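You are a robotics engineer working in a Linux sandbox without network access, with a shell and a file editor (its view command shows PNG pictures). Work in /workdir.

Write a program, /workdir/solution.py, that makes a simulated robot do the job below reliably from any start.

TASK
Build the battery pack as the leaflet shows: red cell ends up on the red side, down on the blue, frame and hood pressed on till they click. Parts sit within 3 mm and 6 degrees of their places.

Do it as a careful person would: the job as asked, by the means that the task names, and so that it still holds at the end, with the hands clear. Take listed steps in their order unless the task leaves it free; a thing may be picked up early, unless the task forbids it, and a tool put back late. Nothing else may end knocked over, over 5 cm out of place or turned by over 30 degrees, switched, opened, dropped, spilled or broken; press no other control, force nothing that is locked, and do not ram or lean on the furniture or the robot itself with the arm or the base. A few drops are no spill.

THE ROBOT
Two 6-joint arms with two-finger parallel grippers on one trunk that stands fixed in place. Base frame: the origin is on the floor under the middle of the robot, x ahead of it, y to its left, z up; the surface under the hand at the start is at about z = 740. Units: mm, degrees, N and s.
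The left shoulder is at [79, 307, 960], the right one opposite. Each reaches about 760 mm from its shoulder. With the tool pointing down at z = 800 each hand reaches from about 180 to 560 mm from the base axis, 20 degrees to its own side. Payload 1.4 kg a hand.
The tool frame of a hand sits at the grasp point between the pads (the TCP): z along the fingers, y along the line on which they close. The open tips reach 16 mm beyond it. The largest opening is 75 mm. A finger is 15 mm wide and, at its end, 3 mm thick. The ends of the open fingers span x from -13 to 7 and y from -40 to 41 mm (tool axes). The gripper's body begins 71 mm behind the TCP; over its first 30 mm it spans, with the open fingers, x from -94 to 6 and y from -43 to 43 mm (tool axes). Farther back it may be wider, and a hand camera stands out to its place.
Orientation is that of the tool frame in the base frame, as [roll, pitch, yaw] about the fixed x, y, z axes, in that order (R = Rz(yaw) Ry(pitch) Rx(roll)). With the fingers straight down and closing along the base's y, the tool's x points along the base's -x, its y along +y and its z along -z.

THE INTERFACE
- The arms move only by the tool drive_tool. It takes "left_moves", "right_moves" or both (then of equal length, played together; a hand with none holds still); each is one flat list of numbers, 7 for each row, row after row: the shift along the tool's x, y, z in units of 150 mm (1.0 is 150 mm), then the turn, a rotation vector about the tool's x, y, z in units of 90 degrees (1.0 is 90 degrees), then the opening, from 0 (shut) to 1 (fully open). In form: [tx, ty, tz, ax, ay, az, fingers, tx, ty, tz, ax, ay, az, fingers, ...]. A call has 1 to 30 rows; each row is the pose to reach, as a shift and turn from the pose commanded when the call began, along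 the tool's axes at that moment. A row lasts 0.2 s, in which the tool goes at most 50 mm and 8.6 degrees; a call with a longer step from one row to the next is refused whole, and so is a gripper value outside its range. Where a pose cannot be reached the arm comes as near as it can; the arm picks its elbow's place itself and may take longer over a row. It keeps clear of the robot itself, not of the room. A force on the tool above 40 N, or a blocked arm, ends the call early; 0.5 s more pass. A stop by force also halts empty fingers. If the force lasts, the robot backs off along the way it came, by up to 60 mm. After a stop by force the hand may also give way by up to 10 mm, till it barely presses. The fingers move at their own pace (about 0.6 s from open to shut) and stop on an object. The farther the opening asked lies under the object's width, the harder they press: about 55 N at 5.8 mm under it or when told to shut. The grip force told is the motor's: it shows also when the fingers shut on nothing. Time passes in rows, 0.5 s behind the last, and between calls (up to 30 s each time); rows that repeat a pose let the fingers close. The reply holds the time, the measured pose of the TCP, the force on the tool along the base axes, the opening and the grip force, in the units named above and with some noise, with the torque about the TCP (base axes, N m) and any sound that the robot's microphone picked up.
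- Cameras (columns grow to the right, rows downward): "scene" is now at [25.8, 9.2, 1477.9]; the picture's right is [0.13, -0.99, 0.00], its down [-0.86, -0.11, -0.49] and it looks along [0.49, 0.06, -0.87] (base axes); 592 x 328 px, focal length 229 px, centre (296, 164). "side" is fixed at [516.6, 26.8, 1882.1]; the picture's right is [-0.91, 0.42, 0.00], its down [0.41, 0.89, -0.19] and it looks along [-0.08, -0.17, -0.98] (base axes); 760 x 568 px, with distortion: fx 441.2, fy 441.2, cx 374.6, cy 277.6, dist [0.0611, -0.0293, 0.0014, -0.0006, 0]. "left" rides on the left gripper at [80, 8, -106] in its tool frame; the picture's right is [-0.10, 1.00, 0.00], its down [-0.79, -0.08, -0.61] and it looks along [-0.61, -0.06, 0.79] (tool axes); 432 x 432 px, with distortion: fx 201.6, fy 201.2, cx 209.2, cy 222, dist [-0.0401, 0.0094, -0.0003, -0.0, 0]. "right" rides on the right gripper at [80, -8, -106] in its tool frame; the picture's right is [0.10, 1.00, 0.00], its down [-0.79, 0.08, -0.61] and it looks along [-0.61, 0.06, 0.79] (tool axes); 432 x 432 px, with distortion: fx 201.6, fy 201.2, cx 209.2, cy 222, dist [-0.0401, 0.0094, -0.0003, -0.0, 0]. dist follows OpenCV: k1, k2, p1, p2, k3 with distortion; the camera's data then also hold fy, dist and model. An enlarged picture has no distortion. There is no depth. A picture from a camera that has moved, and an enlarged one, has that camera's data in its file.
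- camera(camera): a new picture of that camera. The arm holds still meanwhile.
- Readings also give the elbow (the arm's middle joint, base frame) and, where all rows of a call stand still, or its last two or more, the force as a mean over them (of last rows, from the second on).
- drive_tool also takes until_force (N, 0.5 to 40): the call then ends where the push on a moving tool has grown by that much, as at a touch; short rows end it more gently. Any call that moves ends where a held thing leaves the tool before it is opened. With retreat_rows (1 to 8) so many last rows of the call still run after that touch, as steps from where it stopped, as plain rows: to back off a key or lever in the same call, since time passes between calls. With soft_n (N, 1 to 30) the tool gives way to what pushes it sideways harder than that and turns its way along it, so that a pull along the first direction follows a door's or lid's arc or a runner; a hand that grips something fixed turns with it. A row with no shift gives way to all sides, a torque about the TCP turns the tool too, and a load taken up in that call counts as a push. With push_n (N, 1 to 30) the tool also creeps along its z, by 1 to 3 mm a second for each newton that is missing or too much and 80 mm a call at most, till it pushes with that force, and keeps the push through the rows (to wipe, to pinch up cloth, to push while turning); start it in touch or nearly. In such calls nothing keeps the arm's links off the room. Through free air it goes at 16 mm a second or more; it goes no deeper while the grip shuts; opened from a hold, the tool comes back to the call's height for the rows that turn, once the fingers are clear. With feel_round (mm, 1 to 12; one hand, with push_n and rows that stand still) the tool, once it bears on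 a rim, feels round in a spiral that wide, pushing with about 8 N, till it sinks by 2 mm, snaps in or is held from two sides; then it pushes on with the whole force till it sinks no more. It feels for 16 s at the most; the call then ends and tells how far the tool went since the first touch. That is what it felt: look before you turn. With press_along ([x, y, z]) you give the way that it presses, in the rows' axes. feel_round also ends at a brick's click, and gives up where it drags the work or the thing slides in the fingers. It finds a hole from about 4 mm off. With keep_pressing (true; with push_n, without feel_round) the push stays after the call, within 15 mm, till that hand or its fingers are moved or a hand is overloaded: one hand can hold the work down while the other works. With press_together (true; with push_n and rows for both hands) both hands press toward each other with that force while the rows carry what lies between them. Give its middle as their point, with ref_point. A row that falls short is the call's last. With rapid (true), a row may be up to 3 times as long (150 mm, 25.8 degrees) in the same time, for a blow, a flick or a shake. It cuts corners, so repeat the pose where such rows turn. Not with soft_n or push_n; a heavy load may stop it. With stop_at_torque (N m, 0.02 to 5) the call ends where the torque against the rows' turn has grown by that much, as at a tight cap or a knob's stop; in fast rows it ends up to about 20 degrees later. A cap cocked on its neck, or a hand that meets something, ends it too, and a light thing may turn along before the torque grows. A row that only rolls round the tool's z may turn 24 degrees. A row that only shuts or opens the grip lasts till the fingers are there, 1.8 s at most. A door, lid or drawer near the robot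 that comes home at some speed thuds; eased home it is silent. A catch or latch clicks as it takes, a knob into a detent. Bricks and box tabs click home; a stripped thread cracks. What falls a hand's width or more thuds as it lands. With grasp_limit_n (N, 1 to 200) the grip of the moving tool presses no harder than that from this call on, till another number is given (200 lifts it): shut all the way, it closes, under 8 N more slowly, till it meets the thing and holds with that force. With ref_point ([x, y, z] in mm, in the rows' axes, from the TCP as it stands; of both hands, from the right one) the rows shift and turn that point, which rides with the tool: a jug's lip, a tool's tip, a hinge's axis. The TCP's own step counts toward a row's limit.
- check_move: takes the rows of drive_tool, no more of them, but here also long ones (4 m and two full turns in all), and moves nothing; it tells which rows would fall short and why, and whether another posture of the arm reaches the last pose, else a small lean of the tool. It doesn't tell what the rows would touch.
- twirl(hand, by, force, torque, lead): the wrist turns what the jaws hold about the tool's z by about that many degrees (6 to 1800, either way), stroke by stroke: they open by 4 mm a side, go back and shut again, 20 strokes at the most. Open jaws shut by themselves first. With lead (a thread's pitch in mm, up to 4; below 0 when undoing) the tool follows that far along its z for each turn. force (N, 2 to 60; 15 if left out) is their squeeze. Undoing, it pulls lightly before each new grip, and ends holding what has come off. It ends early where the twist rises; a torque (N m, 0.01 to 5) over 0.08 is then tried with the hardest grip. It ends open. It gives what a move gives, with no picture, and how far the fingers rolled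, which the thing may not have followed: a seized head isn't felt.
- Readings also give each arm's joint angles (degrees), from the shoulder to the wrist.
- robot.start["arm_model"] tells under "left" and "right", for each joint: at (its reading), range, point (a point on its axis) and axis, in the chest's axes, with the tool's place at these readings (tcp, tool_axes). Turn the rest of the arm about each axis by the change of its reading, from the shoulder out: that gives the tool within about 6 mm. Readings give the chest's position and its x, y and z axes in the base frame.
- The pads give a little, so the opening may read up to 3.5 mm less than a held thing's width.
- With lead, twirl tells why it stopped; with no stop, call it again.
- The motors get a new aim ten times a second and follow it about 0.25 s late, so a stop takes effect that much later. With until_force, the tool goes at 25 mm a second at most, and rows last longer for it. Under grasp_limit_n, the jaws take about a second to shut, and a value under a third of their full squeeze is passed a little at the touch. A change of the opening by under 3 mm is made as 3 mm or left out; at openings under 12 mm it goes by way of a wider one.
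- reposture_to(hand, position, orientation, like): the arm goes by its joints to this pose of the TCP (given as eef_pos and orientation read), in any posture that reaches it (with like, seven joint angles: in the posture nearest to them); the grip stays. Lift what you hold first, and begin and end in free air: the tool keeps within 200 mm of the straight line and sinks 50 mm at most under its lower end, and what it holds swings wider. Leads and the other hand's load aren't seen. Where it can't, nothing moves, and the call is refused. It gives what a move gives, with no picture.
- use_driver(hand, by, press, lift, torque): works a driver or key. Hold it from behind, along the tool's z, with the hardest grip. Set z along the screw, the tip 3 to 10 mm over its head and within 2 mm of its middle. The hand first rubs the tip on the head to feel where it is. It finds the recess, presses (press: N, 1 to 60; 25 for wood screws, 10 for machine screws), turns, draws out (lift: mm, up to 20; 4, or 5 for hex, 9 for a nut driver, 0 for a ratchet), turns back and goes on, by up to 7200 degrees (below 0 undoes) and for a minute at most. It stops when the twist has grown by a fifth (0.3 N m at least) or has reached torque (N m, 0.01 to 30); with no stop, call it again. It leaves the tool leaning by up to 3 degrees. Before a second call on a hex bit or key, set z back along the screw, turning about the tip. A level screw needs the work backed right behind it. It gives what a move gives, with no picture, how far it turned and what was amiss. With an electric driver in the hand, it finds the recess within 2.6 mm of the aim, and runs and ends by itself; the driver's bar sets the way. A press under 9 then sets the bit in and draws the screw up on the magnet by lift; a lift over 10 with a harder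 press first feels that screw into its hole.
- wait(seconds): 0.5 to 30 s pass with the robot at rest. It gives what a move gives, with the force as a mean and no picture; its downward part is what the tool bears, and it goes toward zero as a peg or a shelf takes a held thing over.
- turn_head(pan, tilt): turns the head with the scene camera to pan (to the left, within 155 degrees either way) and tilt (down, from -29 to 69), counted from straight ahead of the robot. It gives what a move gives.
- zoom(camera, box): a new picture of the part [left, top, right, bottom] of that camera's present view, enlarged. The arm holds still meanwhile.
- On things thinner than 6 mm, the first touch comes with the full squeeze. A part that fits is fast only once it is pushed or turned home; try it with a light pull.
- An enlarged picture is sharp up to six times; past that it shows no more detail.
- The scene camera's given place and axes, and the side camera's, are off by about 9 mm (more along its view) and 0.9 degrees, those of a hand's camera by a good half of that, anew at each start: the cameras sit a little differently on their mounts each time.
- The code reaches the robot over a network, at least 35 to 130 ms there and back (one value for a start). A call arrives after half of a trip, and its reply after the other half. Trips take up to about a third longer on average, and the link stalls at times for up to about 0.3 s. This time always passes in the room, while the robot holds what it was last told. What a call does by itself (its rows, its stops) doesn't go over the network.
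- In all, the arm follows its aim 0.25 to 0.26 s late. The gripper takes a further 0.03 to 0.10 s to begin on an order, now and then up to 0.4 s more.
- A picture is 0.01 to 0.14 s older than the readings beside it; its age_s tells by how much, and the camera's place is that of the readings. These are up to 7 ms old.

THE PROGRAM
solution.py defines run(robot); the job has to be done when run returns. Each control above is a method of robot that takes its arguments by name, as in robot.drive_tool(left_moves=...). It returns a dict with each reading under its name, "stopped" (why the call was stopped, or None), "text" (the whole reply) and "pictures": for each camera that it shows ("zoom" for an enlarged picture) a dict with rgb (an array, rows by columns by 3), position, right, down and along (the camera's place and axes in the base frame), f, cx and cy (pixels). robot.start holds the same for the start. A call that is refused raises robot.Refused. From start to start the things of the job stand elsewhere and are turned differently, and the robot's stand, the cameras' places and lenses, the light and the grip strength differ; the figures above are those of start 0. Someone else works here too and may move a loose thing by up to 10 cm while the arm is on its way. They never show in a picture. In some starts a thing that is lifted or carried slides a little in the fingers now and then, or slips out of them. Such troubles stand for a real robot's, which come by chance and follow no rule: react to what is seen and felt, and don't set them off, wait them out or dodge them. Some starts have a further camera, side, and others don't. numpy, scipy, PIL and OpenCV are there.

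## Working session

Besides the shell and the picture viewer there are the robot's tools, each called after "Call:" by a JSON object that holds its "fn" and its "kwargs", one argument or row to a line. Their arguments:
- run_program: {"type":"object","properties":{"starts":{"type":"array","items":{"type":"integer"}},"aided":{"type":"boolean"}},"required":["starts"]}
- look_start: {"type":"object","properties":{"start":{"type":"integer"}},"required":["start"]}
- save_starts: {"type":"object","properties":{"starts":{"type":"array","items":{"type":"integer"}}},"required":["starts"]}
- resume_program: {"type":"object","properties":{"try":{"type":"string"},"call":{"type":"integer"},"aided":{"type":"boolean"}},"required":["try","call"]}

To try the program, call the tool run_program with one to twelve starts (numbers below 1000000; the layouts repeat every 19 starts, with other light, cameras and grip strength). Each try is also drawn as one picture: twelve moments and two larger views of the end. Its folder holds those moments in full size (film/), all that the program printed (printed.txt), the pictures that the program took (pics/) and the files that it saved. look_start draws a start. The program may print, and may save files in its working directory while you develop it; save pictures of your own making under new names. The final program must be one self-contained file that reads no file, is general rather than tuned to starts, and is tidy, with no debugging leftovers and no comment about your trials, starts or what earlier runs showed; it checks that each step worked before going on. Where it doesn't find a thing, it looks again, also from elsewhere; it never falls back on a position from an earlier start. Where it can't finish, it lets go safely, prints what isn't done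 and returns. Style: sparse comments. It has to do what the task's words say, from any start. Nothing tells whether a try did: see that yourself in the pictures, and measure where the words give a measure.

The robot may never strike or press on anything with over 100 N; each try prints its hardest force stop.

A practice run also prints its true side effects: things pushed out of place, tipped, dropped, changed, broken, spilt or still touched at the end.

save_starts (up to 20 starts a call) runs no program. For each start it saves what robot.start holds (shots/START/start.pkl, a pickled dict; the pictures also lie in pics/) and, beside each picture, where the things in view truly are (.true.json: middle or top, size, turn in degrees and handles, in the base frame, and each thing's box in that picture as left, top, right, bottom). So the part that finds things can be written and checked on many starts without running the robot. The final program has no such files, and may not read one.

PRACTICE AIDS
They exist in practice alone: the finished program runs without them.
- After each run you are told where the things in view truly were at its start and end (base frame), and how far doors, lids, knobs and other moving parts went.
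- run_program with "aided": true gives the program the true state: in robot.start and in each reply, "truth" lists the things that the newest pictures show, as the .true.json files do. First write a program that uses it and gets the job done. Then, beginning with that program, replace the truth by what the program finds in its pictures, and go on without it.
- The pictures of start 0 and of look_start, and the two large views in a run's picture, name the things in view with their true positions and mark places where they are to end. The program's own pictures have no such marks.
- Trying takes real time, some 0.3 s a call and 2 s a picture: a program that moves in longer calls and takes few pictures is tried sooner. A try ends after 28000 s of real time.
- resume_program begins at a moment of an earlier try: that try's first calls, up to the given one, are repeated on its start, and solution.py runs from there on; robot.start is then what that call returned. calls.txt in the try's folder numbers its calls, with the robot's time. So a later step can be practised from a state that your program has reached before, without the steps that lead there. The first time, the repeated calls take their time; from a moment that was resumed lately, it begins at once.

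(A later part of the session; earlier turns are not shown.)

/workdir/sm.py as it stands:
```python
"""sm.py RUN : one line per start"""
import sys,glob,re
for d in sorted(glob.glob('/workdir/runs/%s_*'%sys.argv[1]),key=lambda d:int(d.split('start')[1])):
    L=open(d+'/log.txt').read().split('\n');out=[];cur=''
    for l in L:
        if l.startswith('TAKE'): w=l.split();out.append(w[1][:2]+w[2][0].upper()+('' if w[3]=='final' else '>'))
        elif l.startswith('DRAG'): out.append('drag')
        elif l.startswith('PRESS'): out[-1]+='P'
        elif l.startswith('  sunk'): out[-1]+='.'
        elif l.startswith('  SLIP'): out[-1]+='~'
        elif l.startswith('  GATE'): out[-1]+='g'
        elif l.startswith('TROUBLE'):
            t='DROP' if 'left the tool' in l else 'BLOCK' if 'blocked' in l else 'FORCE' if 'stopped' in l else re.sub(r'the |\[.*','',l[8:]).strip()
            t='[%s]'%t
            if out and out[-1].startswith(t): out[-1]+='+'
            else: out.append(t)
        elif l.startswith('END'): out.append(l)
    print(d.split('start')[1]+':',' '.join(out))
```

```bash
cd /workdir; cat plan.py
```

```text
from survey import *  #dev

PAD = np.array([(7, 0, 3.3), (5.7, 0, 16.4), (-5.4, 0, 16.4), (-17.2, 0, 3.3)])
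# Heights of a part's underside over the bench: clear of the pack, meeting its guides, let go.
HEIGHTS = dict(plus=(92, 43.7, 31), minus=(92, 43.7, 31), frame=(98, 84, 79), red=(104, 91, 84), blue=(104, 91, 84),
               board=(122, 112, 96), hood=(122, 84, 40))
LIFT = 45.


def pinch(x, y, lowest, azimuth, tilt, level=6):
    """Tool pose whose pads reach down to lowest and, level mm above that, are centred on x, y."""
    corners = PAD @ tool(0, tilt).T
    z = corners[:, 2] - corners[:, 2].min() - level
    cuts = [corners[i - 1, 0] + (corners[i, 0] - corners[i - 1, 0]) * z[i - 1] / (z[i - 1] - z[i])
            for i in range(4) if z[i - 1] * z[i] <= 0]
    return pose(rz(azimuth), (x, y, lowest)) @ pose(tool(0, tilt), (-np.mean(cuts), 0, -corners[:, 2].min()))


class Hand:
    """Spheres that fill the gripper, its camera and the wrist."""

    def __init__(self, camera):
        rows = []
        for z in (14.6, 10, 5, -2, -10, -20, -32, -45, -58):
            back, thick = finger_section(z)
            r = thick / 2
            for x in np.linspace(back + r, 6 - r, 2 + int((6 - back) / (thick + 6))):
                rows += [(x, k * r, z, r + max(0, -z) * .06, k, 8 if z > -5 else 2) for k in (-1, 1)]
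        rows += [(x, y, z, 21, 0, 1) for x, y, z in grid((-78, -44, -10), (-44, -15, 15, 44), (-76, -100))]
        rows += [(-44, 0, -130, 45, 0, 1), (-44, 0, -166, 45, 0, 1), (*camera, 21, 0, 1), (45, camera[1], -106, 15, 0, 1)]
        rows = np.array(rows, float)
        self.centres, self.radii, self.sides, self.gains = rows[:, :3], rows[:, 3], rows[:, 4], rows[:, 5]

    def spheres(self, Ts, widths):
        local = self.centres + np.multiply.outer(np.multiply.outer(widths, self.sides) / 2, (0, 1, 0))
        return local @ Ts[:, :3, :3].transpose(0, 2, 1) + Ts[:, None, :3, 3]


class Grips:
    """The ways to hold one kind of part. Those not marked final only serve to move it about the bench."""

    def __init__(self, kind):
        rows, tilts = [], range(-28, 60, 4)
        if kind in CELLS:
            rows = [(pinch(0, 0, 54, 0, t), 21, 38, abs(t - 40) / 12, True) for t in range(-40, 72, 4)]
            lying = inv(CELL_LYING)
            rows += [(lying @ pinch(x, 0, 3.5, a, t, 7), 21, 38, 4, False) for x in (0, 22) for a in (0, 180) for t in tilts[::2]]
            rows += [(lying @ pinch(0, 0, 4, 90, 20, 6.5), 70, 75, 9, False)]
        elif kind in ('red', 'blue'):
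            width = 12 if kind == 'red' else 9
            rows = [(pinch(0, STUD, 11, a, t), width, 28, 0, True) for a in range(0, 360, 10) for t in tilts]
            rows += [(pinch(0, y, 1.5, a, t, 4), 20, 38, 4, False) for y in (-42, -5, 42) for a in (90, 270) for t in tilts]
        elif kind == 'board':
            rows = [(pinch(0, 0, 6, a, t), 13.6, 25, 0, a == 0) for a in (0, 180) for t in range(-28, 60, 2)]
            rows += [(pinch(0, 0, 6, a, t), 21.8, 36, 0, False) for a in (90, 270) for t in tilts]
        elif kind == 'frame':
            rows = [(pinch(x, 44, 13.5, a, t, 3.5), 4, 14, 0, True) for x in (-13, 13) for a in range(0, 360, 15) for t in tilts]
            rows += [(pinch(0, y, 2, 90, t), 57, 74, abs(y) / 20, False) for y in (-38, 0) for t in tilts]
        elif kind == 'hood':
            rows = [(pinch(0, 0, z, 0, t, 5), 44, 60, z - 85.5, t > 0) for t in range(-62, 104, 3) for z in (85.5, 89)]
            rows += [(pinch(0, 0, 86, 90, t, 5), 10.6, 28, 6, False) for t in range(-60, 104, 8)]
        self.T, self.width, self.gap, self.cost, self.final = (np.array(column) for column in zip(*rows))
        hand = Hand((80, 0, -106))
        room = SHAPES[kind].distance(hand.spheres(self.T, self.gap)) - hand.radii
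        self.cost = np.where(room[:, hand.gains < 8].min(1) > 0, self.cost, np.inf)


GRIPS = {kind: Grips(kind) for kind in NAMES}


class Hop:
    """One carry: the arm takes a part at source by grip number index and sets it down at target."""

    def __init__(self, arm, kind, index, source, target, final, cost):
        self.arm, self.source, self.target, self.final, self.cost = arm, source, target, final, cost
        grips = GRIPS[kind]
        self.grip, self.width, self.gap = grips.T[index], grips.width[index], grips.gap[index]


class Planner:
    """Knows what stands where, and finds grips and ways that keep clear of it."""

    def __init__(self):
        self.arms, self.walls, self.hands, self.loose, self.placed = [], [], [], [], []
        self.base = self.bench = None

    def obstacles(self, skip=None):
        return ([(t, 0) for t in [self.base] + self.placed if t is not skip] + [(t, 6) for t in self.walls + self.hands] +
                [(t, 3 if t.rough is None else 6) for t in self.loose if t is not skip])

    def room(self, P, radii, gains, skip=None):
        """Least gap between each set of spheres and the bench with all that is on it."""
        least = ((P[..., 2] - TABLE - radii) * gains).min(-1)
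        least = np.minimum(least, (norm(P[..., :2]) - 130 - radii).min(-1))
        for thing, margin in self.obstacles(skip):
            near = norm(P - thing.centre) < norm(np.ptp(thing.shape.bounds(), axis=0)) / 2 + radii + 45
            gaps = np.full(near.shape, 99.)
            gaps[near] = thing.shape.distance(apply(inv(thing.T), P[near]))
            least = np.minimum(least, ((gaps - radii - margin) * (1 if margin else gains)).min(-1))
        return least

    def clearance(self, arm, Ts, widths, skip=None, gains=True):
        P = np.concatenate([arm.hand.spheres(Ts, widths), forearm(arm.side, ik(arm.side, Ts)[0])], 1)
        return self.room(P, np.r_[arm.hand.radii, [45] * 4], np.r_[arm.hand.gains, [1] * 4] if gains else 1, skip)

    @staticmethod
    def strain(arm, Ts, lift):
        """What it costs the arm to stand at each pose and to rise from it; infinite where it can't."""
        cost = 0
        for up in (0, lift):
            q, room = arm.reach(shift(0, 0, up) @ Ts)
            cost = np.maximum(cost, np.where(room > 6, 40 / np.maximum(room - 3, 1), np.inf) +
                              (q[..., 4] / 45) ** 2 + (q[..., 5] / 110) ** 4)
        return cost

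    def costs(self, arm, kind, poses, lift, skip=None, subset=True, check=True, gap=None):
        """Cost of each grip at each pose."""
        grips = GRIPS[kind]
        index = np.flatnonzero(subset & np.isfinite(grips.cost))
        Ts = poses[:, None] @ grips.T[index]
        level = np.abs(Ts[..., 2, 1]) < .2
        cost = np.full(level.shape, np.inf)
        cost[level] = self.strain(arm, Ts[level], lift) + 10 * np.abs(Ts[level][:, 2, 1])
        ok = np.isfinite(cost)
        if check and ok.any():
            widths = np.broadcast_to((grips.gap if gap is None else grips.width + gap)[index], ok.shape)[ok]
            room = np.min([self.clearance(arm, shift(0, 0, up) @ Ts[ok], widths, skip) for up in (0, lift)], 0)
            cost[ok] += np.where(room > 0, 20 / (np.clip(room, 0, 20) + 2), np.inf)
        out = np.full((len(poses), len(grips.T)), np.inf)
        out[:, index] = cost
        return out

    def takes(self, thing, T):
        """For each arm and grip: the cost of taking the thing at T, and the equivalent pose that gives it."""
        poses = T @ symmetries(thing.kind)
        cost = np.array([self.costs(arm, thing.kind, poses, LIFT, thing) for arm in self.arms]) + GRIPS[thing.kind].cost
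        return cost.min(1), poses[cost.argmin(1)]

    def seatings(self, thing, seat):
        """For each arm and grip: the cost of seating the thing, and its pose when it is let go."""
        hover, _, release = HEIGHTS[thing.kind]
        poses, extra = self.base.T @ shift(0, 0, release - seat[2, 3]) @ seat @ symmetries(thing.kind), 0
        if thing.kind == 'board':
            poses, extra = np.array([poses[0] @ pose(ry(-a)) for a in (0, 4, 8)]), np.array([[0], [3], [8]])
        cost = np.array([self.costs(arm, thing.kind, poses, hover - release, thing, GRIPS[thing.kind].final, gap=8)
                         for arm in self.arms]) + extra
        return cost.min(1), poses[cost.argmin(1)]

    def on_bench(self, points):
        return all(cv2.pointPolygonTest(self.bench, (float(x), float(y)), False) > 0 for x, y, _ in points)

    def free_spots(self, thing, radius):
        spots = grid(range(250, 600, 25), range(-500, 501, 25), TABLE + 11)
        around = spots[:, None] + circle(0, 0, radius + 40, [0], 8)
        on_bench = np.array([self.on_bench(ring) for ring in around])
        room = np.min([other.shape.distance(apply(inv(other.T), spots)) for other, _ in self.obstacles(thing)], 0)
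        spots, room = spots[on_bench & (room > radius + 22)], room[on_bench & (room > radius + 22)]
        chosen = []
        for spot in spots[np.argsort(-room)]:
            if all(norm(spot - other) > 45 for other in chosen):
                chosen.append(spot)
        return np.array(chosen).reshape(-1, 3)[:, :2]

    def rests(self, thing):
        """Poses in which the thing could be set down on free parts of the bench."""
        kind, radius = thing.kind, norm(np.ptp(thing.shape.bounds(), axis=0)[:2]) / 2
        if kind in CELLS:
            upright = spread_out(self.free_spots(thing, 20), [0], UPRIGHT)
            lying = spread_out(self.free_spots(thing, 38)[:30], range(0, 360, 30), CELL_LYING)
            return np.r_[upright, lying] if lean(thing.T) > 30 else upright
        spots = self.free_spots(thing, radius + 15 * (kind == 'hood'))
        upright = spread_out(spots, range(0, 360 // len(symmetries(kind)), 15), UPRIGHT)
        return np.r_[upright, spread_out(spots, range(0, 360, 15), HOOD_LYING)] if kind == 'hood' else upright

    def at_rests(self, thing, rests, known, check=False):
        """For each rest: the least total cost over the known arms and grips, with that arm, grip and pose."""
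        turns = symmetries(thing.kind)
        poses = (rests[:, None] @ turns).reshape(-1, 4, 4)
        total = []
        for arm, cost in zip(self.arms, known):
            subset = np.zeros(len(cost), bool)
            usable = np.flatnonzero(np.isfinite(cost))
            subset[usable[np.argsort(cost[usable])[:120]][::1 + min(len(usable), 120) // 41]] = True
            total.append(self.costs(arm, thing.kind, poses, LIFT, thing, subset, check).astype(np.float32)
                         .reshape(len(rests), len(turns), -1) + cost.astype(np.float32))
        total = np.stack(total, 1)
        arm, turn, index = np.unravel_index(total.reshape(len(rests), -1).argmin(1), total.shape[1:])
        return total.min((1, 2, 3)), arm, index, rests @ turns[turn]

    def plan(self, thing, seat, depth=2):
        """The first carry of the cheapest way to bring the thing to its seat, or None."""
        return self.plan_from(thing, thing.T, self.seatings(thing, seat), None, depth)

    def plan_from(self, thing, T, seatings, rests, depth):
        (take, sources), (put, targets), best = self.takes(thing, T), seatings, None
        if np.isinf(take).all() or np.isinf(put).all():
            return None
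        a, i = np.unravel_index((take + put).argmin(), take.shape)
        if np.isfinite(take[a, i] + put[a, i]):
            best = Hop(self.arms[a], thing.kind, i, sources[a, i], targets[a, i], True, take[a, i] + put[a, i])
        if depth == 0 or best and best.cost < take.min() + put.min() + 14:
            return best
        rests = self.rests(thing) if rests is None else rests
        if not len(rests):
            return best
        first = self.at_rests(thing, rests, take)[0] + norm(rests[:, :2, 3] - T[:2, 3]) / 300
        total = first + self.at_rests(thing, rests, put)[0]
        for chosen in np.split(np.argsort(total)[:150], (10, 40)):
            chosen = chosen[np.isfinite(total[chosen])]
            if len(chosen):
                down, arms, indices, poses = self.at_rests(thing, rests[chosen], take, True)
                cost = down + self.at_rests(thing, rests[chosen], put, True)[0] + 10
                k = cost.argmin()
                if cost[k] < (best.cost if best else np.inf):
                    return Hop(self.arms[arms[k]], thing.kind, indices[k], sources[arms[k], indices[k]], poses[k], False, cost[k])
        if best or depth == 1:
            return best
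        reachable = np.flatnonzero(np.isfinite(first))
        for k in reachable[np.argsort(first[reachable])][::max(1, len(reachable) // 40)][:12]:
            down, (a,), (i,), (target,) = self.at_rests(thing, rests[[k]], take, True)
            onward = np.isfinite(down[0]) and self.plan_from(thing, target, seatings, rests, 1)
            if onward:
                return Hop(self.arms[a], thing.kind, i, sources[a, i], target, False, down[0] + onward.cost + 10)
        return None

    def way_down(self, arm):
        """A pose on the bench at which the arm can put down what it holds, just as it holds it."""
        thing = arm.held
        poses = (self.rests(thing)[:, None] @ symmetries(thing.kind)).reshape(-1, 4, 4)
        Ts = poses @ arm.hold
        cost = self.strain(arm, Ts, LIFT) + 5 * np.abs(Ts[:, 2, 1]) + norm(poses[:, :2, 3] - (430, 130 * arm.side)) / 60
        cost += 30 * (poses[:, 2, 2] < .5) * (thing.kind in CELLS)
        for k in np.argsort(cost)[:min(300, np.isfinite(cost).sum())]:
            if self.clearance(arm, Ts[[k]], np.array([arm.width + 14]), thing)[0] > 3:
                return poses[k]
        raise Trouble('there is no place to put the %s down' % NAMES[thing.kind])

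    def fingertips(self, thing, spot, azimuths, width):
        """The arm and pose that best set both fingertips down about a spot, with the cost of it."""
        tilts = np.tile(np.arange(0, 72, 2), len(azimuths))
        Ts = np.array([pinch(*spot, a, t, .1) for a, t in zip(np.repeat(azimuths, 36), tilts)])
        best = (np.inf, None, None)
        for arm in self.arms:
            cost = self.strain(arm, Ts, 25) + tilts / 8
            ok = np.isfinite(cost)
            if ok.any():
                room = self.clearance(arm, shift(0, 0, 2) @ Ts[ok], np.full(ok.sum(), width), thing)
                cost[ok] += np.where(room > 0, 20 / (np.clip(room, 0, 20) + 2), np.inf)
            best = min(best, (cost.min() + norm(arm.tcp[:3, 3] - spot) / 100, arm, Ts[cost.argmin()]), key=lambda c: c[0])
        return best

    def bearing(self, arm, thing, azimuth):
        """A pose of the open hand, rolled so that one pad bears on top of the hood and the other finger hangs beside it."""
        top = np.r_[apply(thing.T, (0, 0, 42))[:2], apply(thing.T, thing.shape.boxes[0])[:, 2].max()]
        Ts, pads, cost = [], [], []
        for swing, roll, aside in grid((-20, 0, 20), (-55, -45, 45, 55), (0, 8, 16, 24, 32)):
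            for tilt in range(40, 73, 4):
                R, pad = tool(azimuth + swing, tilt, roll), PAD[1] + (0, 37.5 * np.sign(roll), 0)
                Ts.append(pose(R, top + rz(azimuth + swing) @ (6, -aside * np.sign(roll), 0) - R @ pad))
                pads.append(pad)
                cost.append(aside / 5 + abs(swing) / 20 + abs(tilt - 52) / 15)
        Ts, pads, widths = np.array(Ts), np.array(pads), np.full(len(Ts), 75.)
        gaps = thing.shape.distance(apply(inv(thing.T), arm.hand.spheres(Ts, widths))) - arm.hand.radii
        room = np.minimum(np.where(np.outer(pads[:, 1], arm.hand.sides) > 0, 99, gaps).min(1) - 6,
                          self.clearance(arm, Ts, widths, thing) - 3)
        cost = cost + self.strain(arm, Ts, LIFT) + np.where(room > 0, 20 / (np.clip(room, 0, 20) + 2), np.inf)
        return cost.min(), Ts[cost.argmin()], pads[cost.argmin()]

    def haul(self, thing, seat):
        """How to drag the hood within reach: the arm, its pose, the pad that bears, and the shift; or None."""
        put, best = self.seatings(thing, seat)[0], (np.inf, None)
        outline = apply(thing.T, grid((-25, 25), np.linspace(-50, 50, 5), np.linspace(0, 90, 4)))
        outline[:, 2] = TABLE + 20
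        for arm in self.arms:
            azimuth = arm.azimuth(thing.centre)
            cost, T, pad = self.bearing(arm, thing, azimuth)
            least = min(self.room(outline[None], 0, 1, thing)[0] - 1, 18)
            for way in azimuth + np.arange(-75, 76, 15) if np.isfinite(cost) else ():
                for distance in range(20, 281, 20):
                    move = rz(way) @ (-distance, 0, 0)
                    end = shift(*move) @ T
                    if (self.room(outline[None] + move, 0, 1, thing)[0] < least or arm.reach(end)[1] < 6 or
                            self.clearance(arm, end[None], np.array([75.]), thing)[0] < 2 or
                            not self.on_bench(outline + move)):
                        break
                    if distance % 40 == 0:
                        take = self.takes(thing, shift(*move * .85) @ thing.T)[0]
                        total = min((take + put).min(), take.min() + put.min() + 14, 90) + cost + abs(way - azimuth) / 15
                        total += distance / 100 if np.isfinite(take).any() else -distance / 20
                        best = min(best, (total, (arm, T, pad, move)), key=lambda c: c[0])
        return best[1]

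    def overlook(self, arm, point, swing=0, tilt=15, roll=0):
        """A pose from which the arm's camera looks down at a point from the robot's side, or None."""
        azimuth = arm.azimuth(point) + swing
        R = tool(azimuth, tilt, roll)
        for distance in range(230, 480, 20):
            T = pose(R, point - rz(azimuth) @ (.77, 0, -.64) * distance - R @ arm.mount[:3, 3])
            if arm.reach(T)[1] > 12 and self.clearance(arm, T[None], np.array([75.]), gains=False)[0] > 35:
                return T
        return None

    def vantage(self, arm, point):
        """A pose from which this arm's camera watches a point of the pack from its own side."""
        choices = grid(range(25, 90, 10), range(270, 480, 30), range(0, 50, 8))
        Ts = np.array([pose(R, point - rz(-arm.side * azimuth) @ ry(62 - tilt * .7) @ (distance, 0, 0) - R @ arm.mount[:3, 3])
                       for azimuth, distance, tilt in choices for R in [tool(-arm.side * azimuth, tilt)]])
        cost = self.strain(arm, Ts, 0) + choices[:, 1] / 25 + np.abs(choices[:, 0] - 70) / 12 + np.abs(choices[:, 2] - 34) / 6
        ok = np.isfinite(cost)
        cost[ok] += np.where(self.clearance(arm, Ts[ok], np.full(ok.sum(), 75.), gains=False) > 45, 0, np.inf)
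        return Ts[cost.argmin()] if np.isfinite(cost.min()) else None

    def path(self, arm, goal):
        """Postures that lead the arm and its load through free air to the goal."""
        start, width = arm.tcp, max(arm.width, arm.opening)
        load = np.zeros((0, 3))
        if arm.held:
            lo, hi = arm.held.shape.bounds()
            load = grid(*(np.linspace(a, b, 2 + int((b - a) / 22)) for a, b in zip(lo, hi)))
            load = apply(inv(arm.hold), load[arm.held.shape.distance(load) < 5])

        def raised(T, up, back):
            inward = np.array([60, 300 * arm.side]) - T[:2, 3]
            return shift(*inward * back / norm(inward), up) @ T

        def sweep(*corners):
            qs = np.array([ik(arm.side, T)[0] for T in corners])
            legs = [np.linspace(a, b, 2 + int(np.abs(b - a).max() / 1.5)) for a, b in zip(qs, qs[1:])]
            return np.vstack([leg[1:] for leg in legs])
        steps = ((0, 0), (25, 0), (55, 5), (55, 45), (100, 40), (150, 90), (200, 160))
        ways = [(raised(start, *a), raised(goal, *b)) for _, a, b in
                sorted((sum(a) + sum(b), a, b) for a in steps for b in steps)]
        home = fk(arm.side, np.array([0, -5, 85, 55, 0, 0.]))
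        ways += [(a, home, b) for a, b in ways[::4]]
        best = (-np.inf, None)
        for way in ways:
            if min(arm.reach(T)[1] for T in way) < min(3, arm.reach(start)[1]):
                continue
            qs = sweep(start, *way, goal)
            Ts = np.array([start] + [fk(arm.side, q) for q in qs])
            room = self.clearance(arm, Ts, np.full(len(Ts), width), arm.held, False)
            if len(load):
                room = np.minimum(room, self.room(load @ Ts[:, :3, :3].transpose(0, 2, 1) + Ts[:, None, :3, 3], 0, 1, arm.held))
            need = np.minimum(room[0] + .3 * norm(Ts[:, :3, 3] - start[:3, 3]), room[-1] + .3 * norm(Ts[:, :3, 3] - goal[:3, 3]))
            spare = (room - np.minimum(need - 1, 20)).min()
            if spare >= 0:
                return qs
            best = max(best, (spare, qs), key=lambda c: c[0])
        return best[1]
```

```bash
cd /workdir; cat vis.py parts.py
```

```text
from kin import *  #dev


class Shape:
    """Boxes and upright rods, with the edges and colours that a picture shows of them."""

    def __init__(self):
        self.points, self.tangents, self.boxes, self.rods, self.paints = [], [], [], [], []

    def paint(self, colour, weight, points, normals=(0, 0, 1)):
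        points = np.array(points, float)
        self.paints.append((colour, weight, points, np.broadcast_to(normals, points.shape)))

    def line(self, a, b, gap=2.5):
        a, b = np.array(a, float), np.array(b, float)
        n = max(1, int(norm(b - a) / gap + .37))
        self.points += list(a + np.outer((np.arange(n) + .5) / n, b - a))
        self.tangents += [(b - a) / norm(b - a)] * n

    def rect(self, x0, x1, y0, y1, z, gap=2.5):
        corners = [(x0, y0, z), (x1, y0, z), (x1, y1, z), (x0, y1, z)]
        for i in range(4):
            self.line(corners[i - 1], corners[i], gap)

    def ring(self, x, y, z, r, n=24):
        for a in np.arange(n) * 2 * np.pi / n:
            self.points.append(np.array([x + r * np.cos(a), y + r * np.sin(a), z]))
            self.tangents.append(np.array([-np.sin(a), np.cos(a), 0]))

    def box(self, x0, x1, y0, y1, z0, z1, edges='tbv', gap=2.5):
        """edges: those of the top (t), of the bottom (b) and the vertical ones (v)."""
        self.boxes.append(np.array([[min(x0, x1), min(y0, y1), z0], [max(x0, x1), max(y0, y1), z1]], float))
        if 't' in edges:
            self.rect(x0, x1, y0, y1, z1, gap)
        if 'b' in edges:
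            self.rect(x0, x1, y0, y1, z0, gap)
        if 'v' in edges:
            for x, y, _ in grid((x0, x1), (y0, y1), 0):
                self.line((x, y, z0), (x, y, z1), gap * .7)

    def rod(self, x, y, r, z0, z1):
        self.rods.append((x, y, r, z0, z1))

    def joined(self, other, at):
        """This shape with another one standing at that point."""
        s = Shape()
        s.points, s.tangents = self.points + [p + at for p in other.points], self.tangents + other.tangents
        s.boxes += self.boxes + [box + at for box in other.boxes]
        s.rods = self.rods + [tuple(np.add(rod, (at[0], at[1], 0, at[2], at[2]))) for rod in other.rods]
        return s

    def edges(self, eye):
        points, tangents = list(self.points), list(self.tangents)
        for x, y, r, z0, z1 in self.rods:
            d = eye[:2] - (x, y)
            middle, half = np.arctan2(d[1], d[0]), np.arccos(min(1, r / norm(d)))
            n = int((z1 - z0) / 1.7 + .37)
            for a in (middle - half, middle + half):
                points += [(x + r * np.cos(a), y + r * np.sin(a), z0 + (z1 - z0) * (k + .5) / n) for k in range(n)]
                tangents += [(0, 0, 1.)] * n
        return np.array(points), np.array(tangents)

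    def hides(self, eye, P, grow=-.25):
        d = P - eye
        d = np.where(np.abs(d) < 1e-9, 1e-9, d)
        end = 1 - (.8 + 2 * max(grow, 0)) / norm(d)
        out = np.zeros(len(P), bool)
        for lo, hi in self.boxes:
            a, b = (lo - grow - eye) / d, (hi + grow - eye) / d
            out |= np.maximum(np.minimum(a, b).max(1), 0) < np.minimum(np.maximum(a, b).min(1), end)
        A = (d[:, :2] ** 2).sum(1)
        for x, y, r, z0, z1 in self.rods:
            e = eye[:2] - (x, y)
            B = d[:, :2] @ e
            s = np.sqrt(np.maximum(B * B - A * (e @ e - (r + grow) ** 2), 0))
            a, b = (z0 - grow - eye[2]) / d[:, 2], (z1 + grow - eye[2]) / d[:, 2]
            enter = np.maximum(np.maximum((-B - s) / A, np.minimum(a, b)), 0)
            out |= enter < np.minimum(np.minimum((s - B) / A, np.maximum(a, b)), end)
        return out

    def distance(self, P):
        gaps = [np.maximum(lo - P, P - hi) for lo, hi in self.boxes]
        gaps += [np.stack([norm(P[..., :2] - (x, y)) - r, np.maximum(z0 - P[..., 2], P[..., 2] - z1)], -1)
                 for x, y, r, z0, z1 in self.rods]
        return np.min([norm(np.maximum(d, 0)) + np.minimum(d.max(-1), 0) for d in gaps], 0)

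    def bounds(self):
        corners = self.boxes + [np.array([[x - r, y - r, z0], [x + r, y + r, z1]]) for x, y, r, z0, z1 in self.rods]
        return np.min(corners, (0, 1)), np.max(corners, (0, 1))

    def corners(self):
        return grid(*np.transpose(self.bounds()))


def ramp(x, lo, hi):
    return np.clip((x - lo) / (hi - lo), 0, 1).astype(np.float32)


def camera_pose(picture):
    u, _, v = np.linalg.svd(np.array([picture['right'], picture['down'], picture['along']]).T)
    return pose(u @ v, picture['position'])


class View:
    def __init__(self, picture):
        self.rgb, self.f, self.centre = picture['rgb'], picture['f'], np.array([picture['cx'], picture['cy']]) - .5
        self.cam = camera_pose(picture)
        self.size = np.array(self.rgb.shape[1::-1])
        self.img = cv2.GaussianBlur(self.rgb.astype(np.float32), (0, 0), .9)
        self.gx = cv2.Sobel(self.img, cv2.CV_32F, 1, 0, scale=.125)
        self.gy = cv2.Sobel(self.img, cv2.CV_32F, 0, 1, scale=.125)
        self.level = cv2.GaussianBlur(self.img.mean(2), (0, 0), 2) + 25
        self.edge_maps = []

    def colours(self, bench):
        """How much each pixel looks like each colour, given the colour of the bench top."""
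        r, g, b = np.moveaxis(self.img / bench.astype(np.float32) + .08, 2, 0)
        s = (r + g + b) / 3
        grey = ramp((np.maximum(np.maximum(r, g), b) - np.minimum(np.minimum(r, g), b)) / s, .42, .28)
        tint = (b - r) / s
        return dict(red=ramp((r - 1.25 * np.maximum(g, b)) / s, .15, .5),
                    blue=ramp((b - np.maximum(r, g)) / s, .22, .5),
                    green=ramp((g - r) / s, .12, .3) * ramp((g - b) / s, -.1, 0),
                    yellow=ramp((g - b) / s, .3, .55) * ramp((r - g) / s, 0, .15),
                    white=ramp(s, 1.35, 1.7) * grey, black=ramp(s, .75, .6) * grey,
                    clear=ramp(tint, .05, .13) * ramp(tint, .55, .4) * ramp((b - g) / s, -.01, .04),
                    bench=ramp(np.hypot(r - g, b - g) / s, .13, .08) * ramp(s, .55, .65) * ramp(s, 1.6, 1.45))

    def pixel(self, X):
        return X[..., :2] / np.maximum(X[..., 2:], 1) * self.f + self.centre

    def inside(self, uv, rim=3):
        return ((uv > rim) & (uv < self.size - 1 - rim)).all(-1)

    @staticmethod
    def sample(img, uv):
        uv = uv.astype(np.float32)
        return cv2.remap(img, uv[..., 0], uv[..., 1], cv2.INTER_LINEAR, borderMode=cv2.BORDER_REPLICATE)

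    @staticmethod
    def strength(across, along, level):
        w = np.maximum(across - 1.5 * along - .6, 0) / level
        return w * w / (w * w + .045 ** 2)

    def peaks(self, uv, n, reach):
        """Offsets and strengths of the edges that cross each normal."""
        s = np.arange(-reach - 1, reach + 2.)
        t = n[:, ::-1] * (-1, 1)
        at = uv[:, None] + s[None, :, None] * n[:, None]
        gx = sum(self.sample(self.gx, at + k * t[:, None]) for k in (-1.5, 0, 1.5)) / 3
        gy = sum(self.sample(self.gy, at + k * t[:, None]) for k in (-1.5, 0, 1.5)) / 3
        across, along = (norm(gx * d[:, None, :1] + gy * d[:, None, 1:]) for d in (n, t))
        a, b, c = across[:, :-2], across[:, 1:-1], across[:, 2:]
        top = (b > a) & (b >= c) & self.inside(at[:, 1:-1])
        return (s[1:-1] + top * .5 * (a - c) / np.minimum(a - 2 * b + c, -1e-6),
                top * self.strength(across, along, self.sample(self.level, at))[:, 1:-1])

    def edge_map(self, k):
        """Nearness of edges whose normal points the k-th of eight ways."""
        for a in np.arange(len(self.edge_maps), 8) * np.pi / 8:
            c, s = np.float32(np.cos(a)), np.float32(np.sin(a))
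            w = self.strength(norm(self.gx * c + self.gy * s), norm(self.gy * c - self.gx * s), self.level)
            w = cv2.GaussianBlur(cv2.dilate(w, np.ones((3, 3))), (0, 0), 1.2)
            self.edge_maps.append(w - .5 * cv2.GaussianBlur(w, (0, 0), 7))
        return self.edge_maps[k]


def painted(view, maps, shape, poses):
    """How well the colours in the picture agree with the shape at each of these poses (camera frame)."""
    total = np.zeros(len(poses))
    for colour, weight, P, N in shape.paints:
        turned = poses[:, :3, :3].transpose(0, 2, 1)
        X = P @ turned + poses[:, None, :3, 3]
        uv = view.pixel(X)
        u, v = np.moveaxis(np.clip(np.round(uv), 0, view.size - 1).astype(int), 2, 0)
        seen = (((N @ turned) * X).sum(2) < -.15 * norm(X)) & view.inside(uv, 0)
        total += weight * ((maps[colour][v, u] * seen).sum(1) + .2) / (seen.sum(1) + .5)
    return total


def visible(view, shape, T, others=()):
    """Edge points of the shape at T (camera frame) that nothing hides, with their pixels and normals."""
    eye = inv(T)[:3, 3]
    P, tangents = shape.edges(eye)
    X = apply(T, P)
    uv = view.pixel(X)
    t = view.pixel(X + .1 * tangents @ T[:3, :3].T) - uv
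    ok = (X[:, 2] > 20) & view.inside(uv) & (norm(t) * X[:, 2] > .025 * view.f) & ~shape.hides(eye, P)
    for other, at in others:
        ok[ok] = ~other.hides(inv(at)[:3, 3], apply(inv(at), X[ok]), .4)
    return P[ok], uv[ok], (t[ok] / norm(t[ok])[:, None])[:, ::-1] * (-1, 1)


def match(offsets, strengths, guess, sigma):
    k = strengths * np.exp(-.5 * ((offsets - guess[:, None]) / sigma) ** 2)
    total = k.sum(1) + 1e-9
    return (k * offsets).sum(1) / total, total / (total + .15)


def refine(view, shape, T, spread, others=(), reach=(8, 4, 3), prior=None):
    """Fit a pose to the picture's edges; spread is how far (mm, degrees) it may lie from the prior.

    Gives the pose, the share of the edges that were found, and the information matrix of the fit.
    """
    prior = T if prior is None else prior
    stiff = np.diag(1 / np.square(spread))
    for r in reach:
        P, uv, n = visible(view, shape, T, others)
        if len(P) < 12:
            return T, 0., stiff
        offsets, strengths = view.peaks(uv, n, r)
        X = apply(T, P)
        slope = np.c_[n, -(n * X[:, :2]).sum(1) / X[:, 2]] * view.f / X[:, 2:] @ T[:3, :3]
        J, x, x0 = np.c_[slope, np.cross(P, slope) * DEG], np.zeros(6), untwist(inv(T) @ prior)
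        for sigma in np.geomspace(r * .55, max(.8, r * .2), 6):
            target, weight = match(offsets, strengths, J @ x, sigma)
            weighted = J.T * weight / (4 * sigma ** 2)
            information = weighted @ J + stiff
            x = np.linalg.solve(information, weighted @ target + stiff @ x0)
        T = T @ twist(x)
    return T, float(match(offsets, strengths, J @ x, 1.)[1].mean()), information


def slide(view, shape, poses, span, others=()):
    """Of these poses, each slid across the picture by up to span pixels, the one whose edges agree best."""
    span = int(np.clip(span, 3, 150))
    pad = span + 1
    maps = [np.pad(view.edge_map(k), pad) for k in range(8)]
    g = np.arange(-span, span + 1) / span
    bias = 1 - .1 * (g[:, None] ** 2 + g ** 2)
    best = (0, poses[0])
    for T in poses:
        P, uv, n = visible(view, shape, T, others)
        if len(P) < 12:
            continue
        ways = np.round(np.arctan2(n[:, 1], n[:, 0]) / np.pi * 8).astype(int) % 8
        total = bias * sum(maps[k][v:v + 2 * span + 1, u:u + 2 * span + 1]
                           for (u, v), k in zip(np.round(uv).astype(int) + 1, ways)) / (len(P) + 20)
        v, u = np.unravel_index(total.argmax(), total.shape)
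        if total[v, u] > best[0]:
            step = np.array([u - span, v - span, 0]) * apply(T, P)[:, 2].mean() / view.f
            best = (total[v, u], shift(*step) @ T)
    return best[1]
from vis import *  #dev

# Part frames: x across, y along, z up from the underside. The pack's frame lies on the bench, blue side at +x.
POCKETS = [(x, y) for x in (-13, 13) for y in (-26, 0, 26)]
PINS = [(x, y) for x in (-13, 13) for y in (-44, 44)]
STUD = 24.
CELLS = ('plus', 'minus')


def circle(x, y, r, zs, n=12):
    return np.array([(x + r * np.cos(a), y + r * np.sin(a), z) for z in zs for a in np.arange(n) * 2 * np.pi / n])


def border(x, y, z):
    return np.r_[grid((-x, x), np.linspace(-y, y, 9), z), grid(np.linspace(-x, x, 5), (-y, y), z)]


def base_shape():
    s = Shape()
    s.box(-54.1, 54.1, -84.2, 84.2, 0, 10, 't', 6)
    s.box(-34.9, -28.5, -56, 56, 14.2, 33.8)
    s.box(28.5, 34.9, -56, 56, 14.2, 33.8, 'tv')
    s.box(-28.5, 28.5, -55, 55, 10, 33, '')
    s.box(-28.4, 28.4, -50, 50, 33.8, 43.7, 'tv')
    for x, y in POCKETS:
        s.ring(x, y, 43.7, 10.9, 18)
    for k in (-1, 1):
        s.rod(0, 13 * k, 5, 43.7, 71)
        s.ring(0, 13 * k, 72, 4.4, 10)
        s.line((-43.5, 64.5 * k, 19.5), (43.5, 64.5 * k, 19.5), 6)
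        s.box(-43.5, 43.5, 57 * k, 64.5 * k, 10, 19.5, '')
        for j in (-1, 1):
            s.box(36 * k, 43.5 * k, 16 * j, 64.5 * j, 10, 19.5, '')
            s.line((43.5 * k, 16 * j, 19.5), (43.5 * k, 64.5 * j, 19.5), 6)
    s.paint('black', .5, grid(range(-24, 25, 8), range(-45, 46, 9), 44))
    s.paint('red', .5, grid((-34, -31), range(-52, 53, 8), 33.8))
    s.paint('red', -.3, border(47, 70, 12))
    return s


def cell_shape(red_up):
    s = Shape()
    red, plain, way = (70, 0, 1) if red_up else (0, 70, -1)
    s.rod(0, 0, 10.55, 1, 69)
    for z, r, n in ((.1, 9.9, 24), (0, 8.7, 16), (55.7, 10.55, 28), (63.9, 10.55, 28), (69.9, 9.8, 24), (70, 4.6, 10)):
        s.ring(0, 0, plain + way * z, r, n)
    body, cap = circle(0, 0, 8, plain + way * np.arange(12, 48, 5)), circle(0, 0, 9, [red - 3 * way])
    s.paint('green', .7 if red_up else 1., body, body * (1, 1, 0) / 8)
    s.paint('green', -.2, circle(0, 0, 5, [plain]), (0, 0, -way))
    s.paint('red', -.7, circle(0, 0, 7.5, [plain]), (0, 0, -way))
    if red_up:
        s.paint('red', .3, cap, cap * (1, 1, 0) / 9)
        s.paint('red', .2, circle(0, 0, 7.5, [red]))
    return s


def frame_shape():
    s = Shape()
    s.box(-28.5, 28.5, -50, 50, 0, 12)
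    for x, y in POCKETS:
        s.ring(x, y, 12, 12.3, 20)
    for x, y in PINS:
        s.rod(x, y, 2, 12, 18)
        s.ring(x, y, 19, 1.2, 6)
    s.paint('white', 1, np.r_[border(26, 47, 12), grid(0, (-40, -13, 13, 40), 12)])
    s.paint('white', -.5, border(39, 60, 6))
    s.paint('white', -.5, [(x, y, 6) for x, y in POCKETS])
    return s


def bar_shape(colour, r):
    s = Shape()
    s.box(-10, 10, -49.5, 49.5, 0, 8)
    s.rect(-4.1, 4.1, -35.6, 35.6, 8)
    for y in (-44, 44):
        s.ring(0, y, 8, 2.9, 10)
    s.rod(0, STUD, r, 8, 26.5)
    s.ring(0, STUD, 28, r - 1.5, 14)
    s.ring(0, STUD, 26.5, r, 14)
    s.paint(colour, 1, border(7.5, 47, 8))
    s.paint(colour, -.7, border(18, 58, 4))
    s.paint('yellow', .15, [(0, STUD, z) for z in (16, 20, 24, 28)])
    return s


def board_shape():
    s = Shape()
    s.box(-24, 24, -36, 36, 0, 3)
    s.box(-10.9, 10.9, -6.8, 6.8, 3, 18.8, gap=2)
    s.rect(-8, 8, -4, 4, 18.8, 2)
    for x, y, r, colour in ((-13, STUD, 7.5, 'red'), (13, -STUD, 6, 'blue')):
        s.ring(x, y, 3, r, 16)
        s.ring(x, y, 3, r + 2.9, 20)
        s.paint(colour, .2, circle(x, y, r + 1.5, [3]))
    s.paint('green', .7, border(22, 34, 3))
    s.paint('green', -.6, border(30, 42, 2))
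    s.paint('white', .1, border(9.5, 5.5, 18.8))
    return s


def hood_shape():
    s = Shape()
    s.box(-32.5, 32.5, -54, 54, 0, 83, gap=3)
    s.box(-5.3, 5.3, -21.8, 21.8, 83, 99, gap=2)
    for k in (-1, 1):
        s.paint('clear', .4, grid(31 * k, np.linspace(-50, 50, 7), np.linspace(4, 79, 5)), (k, 0, 0))
        s.paint('clear', .2, grid(np.linspace(-29, 29, 5), 52 * k, np.linspace(4, 79, 5)), (0, k, 0))
    s.paint('black', .2, grid(0, range(-16, 17, 4), 98))
    s.paint('black', -.2, grid(0, range(-16, 17, 4), -15), (0, 0, -1))
    return s


def holder_shape():
    s = Shape()
    s.box(-50, 50, -75, 75, 0, 22, gap=4)
    s.paint('yellow', 1, np.r_[border(47, 72, 22), border(8, 65, 22)])
    s.paint('yellow', -.7, border(66, 90, 11))
    return s


def finger_section(z):
    """Back edge (x) and thickness of a finger at this z of the tool."""
    return np.interp(z, (-60, -18.7, 16), (-72, -36.8, -5.2)), np.interp(z, (-60, -31.7, -11.4, 16), (25, 15.8, 7.5, 2.9))


def finger_outline(width):
    s = Shape()
    flank = [(5.4, 3.06, 14.5), (5.6, 7.48, -11.35), (5.8, 15.78, -31.66)]
    inner = [(4.2, 3.95, -36.66), (7.1, .18, 3.34), (5.3, 0, 16), (-5.2, 0, 16), (-17.2, 0, 3.34), (-36.8, 1.25, -18.66)]
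    for k in (-1, 1):
        for chain, gap in ((flank, 2), (inner, 2.5), ([(5.3, 0, 16), (5.3, 2, 16)], .4)):
            chain = (np.array(chain) + (0, width / 2, 0)) * (1, k, 1)
            for a, b in zip(chain, chain[1:]):
                s.line(a, b, gap)
    return s


def gripper_shape(width, whole=False):
    s = Shape()
    s.box(-94, 8, -60, 60, -100, -58, '')
    if whole:
        s.box(-90, 2, -46, 46, -260, -100, '')
        s.box(0, 105, -28, 28, -128, -84, '')
    levels = (16.5, 12, 7, 1, -6, -13, -21, -30, -40, -50, -60)
    for z1, z0 in zip(levels, levels[1:]):
        back, thick = finger_section(z0)
        for k in (-1, 1):
            s.box(back, 7, k * width / 2, k * (width / 2 + thick), z0, z1, '')
    return s


SHAPES = dict(base=base_shape(), plus=cell_shape(True), minus=cell_shape(False), frame=frame_shape(),
              red=bar_shape('red', 6), blue=bar_shape('blue', 4.5), board=board_shape(), hood=hood_shape(),
              holder=holder_shape())
NAMES = dict(plus='cell with its red end up', minus='cell with its red end down', frame='frame', red='red bus bar',
             blue='blue bus bar', board='circuit board', hood='hood')
SEATS = ([('minus', shift(13, y, 14)) for y in (0, -26, 26)] + [('plus', shift(-13, y, 14)) for y in (0, -26, 26)] +
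         [('frame', shift(0, 0, 72)), ('blue', pose(rz(180), (13, 0, 84))), ('red', shift(-13, 0, 84)),
          ('board', shift(0, 0, 92)), ('hood', shift(0, 0, 34))])
UPRIGHT, CELL_LYING, HOOD_LYING = pose(), pose(ry(90), (-35, 0, 10.5)), pose(ry(90), (-41.5, 0, 32.5))


def symmetries(kind):
    return np.array([pose(rz(a)) for a in range(0, 360, 10 if kind in CELLS else 180 if kind in ('frame', 'hood') else 360)])


class Thing:
    def __init__(self, kind, T, shape=None):
        self.kind, self.T, self.shape = kind, T, shape or SHAPES[kind]
        self.rough = T  # where the head camera saw it; None once a hand camera has
        self.middle = np.mean(self.shape.bounds(), 0)

    @property
    def centre(self):
        return apply(self.T, self.middle)
```

```bash
cd /workdir; python3 sm.py 025; cat lg; cat trace_.py; ls runs | tail -20; free -m
```

```text
1: 
4: 
5: miL. miL. miL. plL. plL. plL. frL.P blR> blL. reR> reL. boL. hoR [fingers missed hood] hoR [FORCE] hoR [FORCE] hoR [fingers missed hood] hoR [FORCE] hoR [fingers missed hood] hoR [fingers missed hood] hoR [fingers missed hood] drag drag drag drag hoR.P END 0 [1529.5] 936.25
6: miLgg [base is not seen] miL. miL. miL... plL. plLgg [base is not seen] plL. plL. frR.P blR. reL. boR. drag drag drag [hood is not seen]++++++++++ END 1 [1013.9] 901.85
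7: miL. miL [DROP] miL. miL. plL. plR. plR.. frR.PP blR. reR> reL. boR. drag hoR.~P END 0 [973.4] 605.09
8: miR. miR. miL. plR.. plR.. plL. frR~ggggg.gPP blR~ggggg.ggg.ggggg.gggg.ggg.gggg.gg [blue bus bar does not go in] [there is no place to put blue bus bar down]++++++++++++ END 4 [726.1] 497.43
9: 
10: miR. miR. miR. plR. plL. plL. frR.PPPP [frame does not sit in its place]
11: miR. miR. miL. plR. plR. plL. frR.P blR> blR. [no grip reaches red bus bar]+++++++++++++ END 3 [596.5] 481.83
12: miL. miL. miL. plL~. plR. plL. frR.P blR. reR> reR. boR> boR. drag hoR.P END 0 [924.5] 569.01
13: miR. miR. miR. plR. plR. plR. frR.P blR. reR> reR. boR. hoR.P END 0 [742.2] 498.68
14: [right camera does not see its fingers and base] miL. miL. miL. plL. plL. plL. frL.P blL> blL. reR> reL. boL. drag drag drag [hood is not where it was] drag [hood is not where it was] drag [hood is not where it was] drag [hood is not where it was] drag [hood is not where it was] drag [hood is not where it was] drag [hood is not where it was] drag [hood is not where it was] drag [hood is not where it was] drag [hood is not where it was] drag [hood is not where it was] drag [hood is not where it was] END 1 [1148.5] 714.81
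#!/bin/bash
# lg RUN [from-pattern] : compact log
f=$(ls -d /workdir/runs/$1* | tail -1)/log.txt
if [ -n "$2" ]; then sed -n "/$2/,\$p" $f; else cat $f; fi | grep -v "${V:-offset\|  mv \|LAG}" | sed 's/  */ /g;s/\[ /[/g' | cut -c1-170
import numpy as np,os,pickle,time
from dev import draw
from PIL import Image
_log=open('log.txt','w');_n=[0];T0=time.time();now=[0]
def log(*a,level=1):
    a=[('%.2f'%x if isinstance(x,(float,np.floating)) else x) for x in a]
    print(*a,file=_log,flush=True)
def snap(tag,view,items):
    _n[0]+=1;os.makedirs('s',exist_ok=True);Image.fromarray(draw(view,items,1.25)).save('s/%03d_%s.jpg'%(_n[0],tag),quality=88);return _n[0]
KNOWN=('time_s','left_','right_','chest','head ','right joints','left joints','stops so far')
def extra(r):
    now[0]=r['time_s']
    for l in r['text'].split('\n'):
        if l and not l.startswith(KNOWN): log('  TEXT',r['time_s'],l[:300])
020_start0
021_start0
022_start1
022_start2
022_start3
022_start4
023_start4
024_start4
025_start1
025_start10
025_start11
025_start12
025_start13
025_start14
025_start4
025_start5
025_start6
025_start7
025_start8
025_start9
               total        used        free      shared  buff/cache   available
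Mem:            3984         373        2919          13         930        3611
Swap:              0           0           0
```

```bash
cd /workdir; V="offset\|  mv \|LAG\| see .* q 0.[6789]" ./lg 025_start5 "TAKE hood" | head -90
```

```text
TAKE hood right final q [-21.64 24.21 124.35 31.49 0.88 88.16] cost 5.04 [733.3]
 servo [-1.26 -5.71 -17.65] 1.55
 servo [-1.32 -5.8 -18.09] 1.81
 servo [-1.4 -5.89 -18.43] 1.99
 servo [-1.37 -5.94 -18.8 ] 2.38
 servo [-1.42 -5.85 -19.02] 3.00
 servo [-1.42 -5.1 -39.18] 3.49
 servo [-1.41 -5.07 -39.8 ] 3.66
 servo [-1.56 -5.6 -40.28] 3.28
 servo [-1.59 -5.95 -40.51] 2.71
 servo [-1.64 -6.1 -41.05] 2.49
 gripped 0.00 44.00
TROUBLE the fingers missed the hood [788.8]
survey [('holder', [575, 334], 0), ('hood', [392, -320], 90)]
TAKE hood right final q [-18.13 26.33 120.9 32.88 0.9 91.34] cost 5.24 [798.1]
 servo [9.02 -10.48 -18.66] 3.21
 servo [9.22 -10.95 -19.04] 2.31
 servo [9.28 -10.7 -19.44] 2.70
 servo [9.16 -10.93 -19.04] 2.89
 see 292 r hood q 0.58 moved [-0.04 0.8 -0.73 -0.35 -0.1 -0.01]
 servo [9.25 -11.01 -19.33] 2.29
 servo [8.94 -10.57 -39.02] 3.99
 servo [8.93 -11.12 -39.63] 3.58
 see 295 r hood q 0.42 moved [1.34 0.49 -2.31 -0.66 -0.38 0.15]
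 servo [9.03 -11.27 -40.45] 3.66
 see 297 r hood q 0.42 moved [0.92 -0.41 -2.16 -0.78 -0.37 0.23]
 servo [9.02 -11.26 -40.64] 3.65
 servo [8.76 -11.04 -40.73] 3.40
 TEXT 848.90 stopped in row 1 (right hand): the force on the tool passed its limit at 40 N (the readings are from after the stop); the commanded pose is now the measured 
TROUBLE the right arm was stopped: stopped in row 1 (right hand): the force on the tool passed its limit at 40 N (the readings are from after the stop); the commanded pos
survey [('holder', [575, 334], 0), ('hood', [428, -310], 90)]
TAKE hood right final q [-14.77 32.21 111.02 36.84 0.86 92.3 ] cost 5.28 [859.0]
 servo [6.41 -6.07 -17.76] 1.79
 servo [6.41 -6.15 -18.06] 1.77
 servo [6.45 -6.23 -18.18] 1.92
 servo [6.49 -6.35 -18.41] 2.00
 servo [6.48 -6.35 -18.49] 2.10
 servo [6.42 -5.98 -39.04] 2.49
 servo [6.46 -6.2 -39.65] 2.35
 servo [6.45 -6.03 -39.31] 1.90
 servo [6.42 -6.14 -39.7 ] 1.61
 servo [6.48 -6.35 -39.96] 1.79
 TEXT 903.50 stopped in row 1 (right hand): the force on the tool passed its limit at 40 N (the readings are from after the stop); the commanded pose is now the measured 
TROUBLE the right arm was stopped: stopped in row 1 (right hand): the force on the tool passed its limit at 40 N (the readings are from after the stop); the commanded pos
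survey [('holder', [575, 334], 0), ('hood', [436, -304], 90)]
TAKE hood right final q [-13.64 33.59 108.63 37.84 0.87 92.07] cost 5.26 [913.7]
 servo [7.14 -8.6 -18.2 ] 2.81
 servo [7.11 -8.86 -18.48] 3.25
 servo [7.03 -8.87 -19.01] 3.34
 servo [7.12 -8.37 -18.69] 3.45
 servo [7.09 -8.5 -18.8 ] 3.57
 servo [7.1 -8.79 -39.87] 3.18
 servo [6.98 -9.02 -40.07] 3.08
 servo [6.97 -9.1 -40.18] 2.83
 servo [7.03 -9.13 -40.01] 2.77
 see 321 r hood q 0.59 moved [-0.64 0.98 -0.19 -0.47 0.05 0.02]
 servo [7.13 -9.29 -40.86] 2.71
 gripped 0.00 44.00
TROUBLE the fingers missed the hood [961.5]
survey [('holder', [575, 334], 0), ('hood', [460, -293], 90)]
TAKE hood right final q [-11.16 37.84 101.18 41.09 0.81 92.04] cost 5.27 [972.1]
 servo [8.01 -7.61 -18.63] 2.84
 servo [7.96 -7.96 -18.79] 2.41
 see 325 r hood q 0.37 moved [-0.37 -1.47 -0.41 -0.52 -0.03 0.12]
 servo [7.26 -8.52 -19. ] 1.88
 servo [6.75 -8.03 -18.88] 1.59
 see 328 r hood q 0.58 moved [0.17 1.52 0.12 -0.19 -0.29 0.01]
 servo [6.64 -7.94 -18.73] 1.47
 servo [6.45 -7.77 -40.08] 3.35
 servo [6.39 -7.91 -40.36] 3.04
 servo [6.28 -7.98 -40.44] 2.67
 see 332 r hood q 0.59 moved [0.07 0.18 -0.07 0.13 -0. -0.04]
 servo [6.22 -8. -40.5 ] 2.38
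 servo [6.26 -7.97 -40.5 ] 2.18
 TEXT 1019.40 stopped in row 1 (right hand): the force on the tool passed its limit at 40 N (the readings are from after the stop); the commanded pose is now the measured
TROUBLE the right arm was stopped: stopped in row 1 (right hand): the force on the tool passed its limit at 40 N (the readings are from after the stop); the commanded pos
survey [('holder', [576, 334], 0), ('hood', [487, -284], 90)]
TAKE hood right final q [-9.21 43.17 91.48 45.42 0.85 91.67] cost 5.25 [1030.5]
 servo [9.15 -8.31 -18.7 ] 2.19
 see 336 r hood q 0.59 moved [1.4 0.49 1.51 0.25 -0.4 -0.05]
 servo [9.02 -8.5 -18.69] 2.31
 see 337 r hood q 0.59 moved [0.76 -0.13 -0.07 -0.14 -0.33 0.08]
 servo [8.97 -8.71 -18.95] 2.64
 servo [8.82 -8.49 -19.01] 2.59
 see 339 r hood q 0.37 moved [-0.19 -0.99 -0.12 -0.58 0.11 0.2 ]
 servo [8.85 -8.19 -18.72] 2.42
 servo [8.46 -8.03 -40.27] 2.80
 servo [8.12 -8.18 -40.39] 2.68
 servo [7.55 -7.98 -40.47] 2.49
 servo [7.55 -7.92 -40.41] 2.26
```

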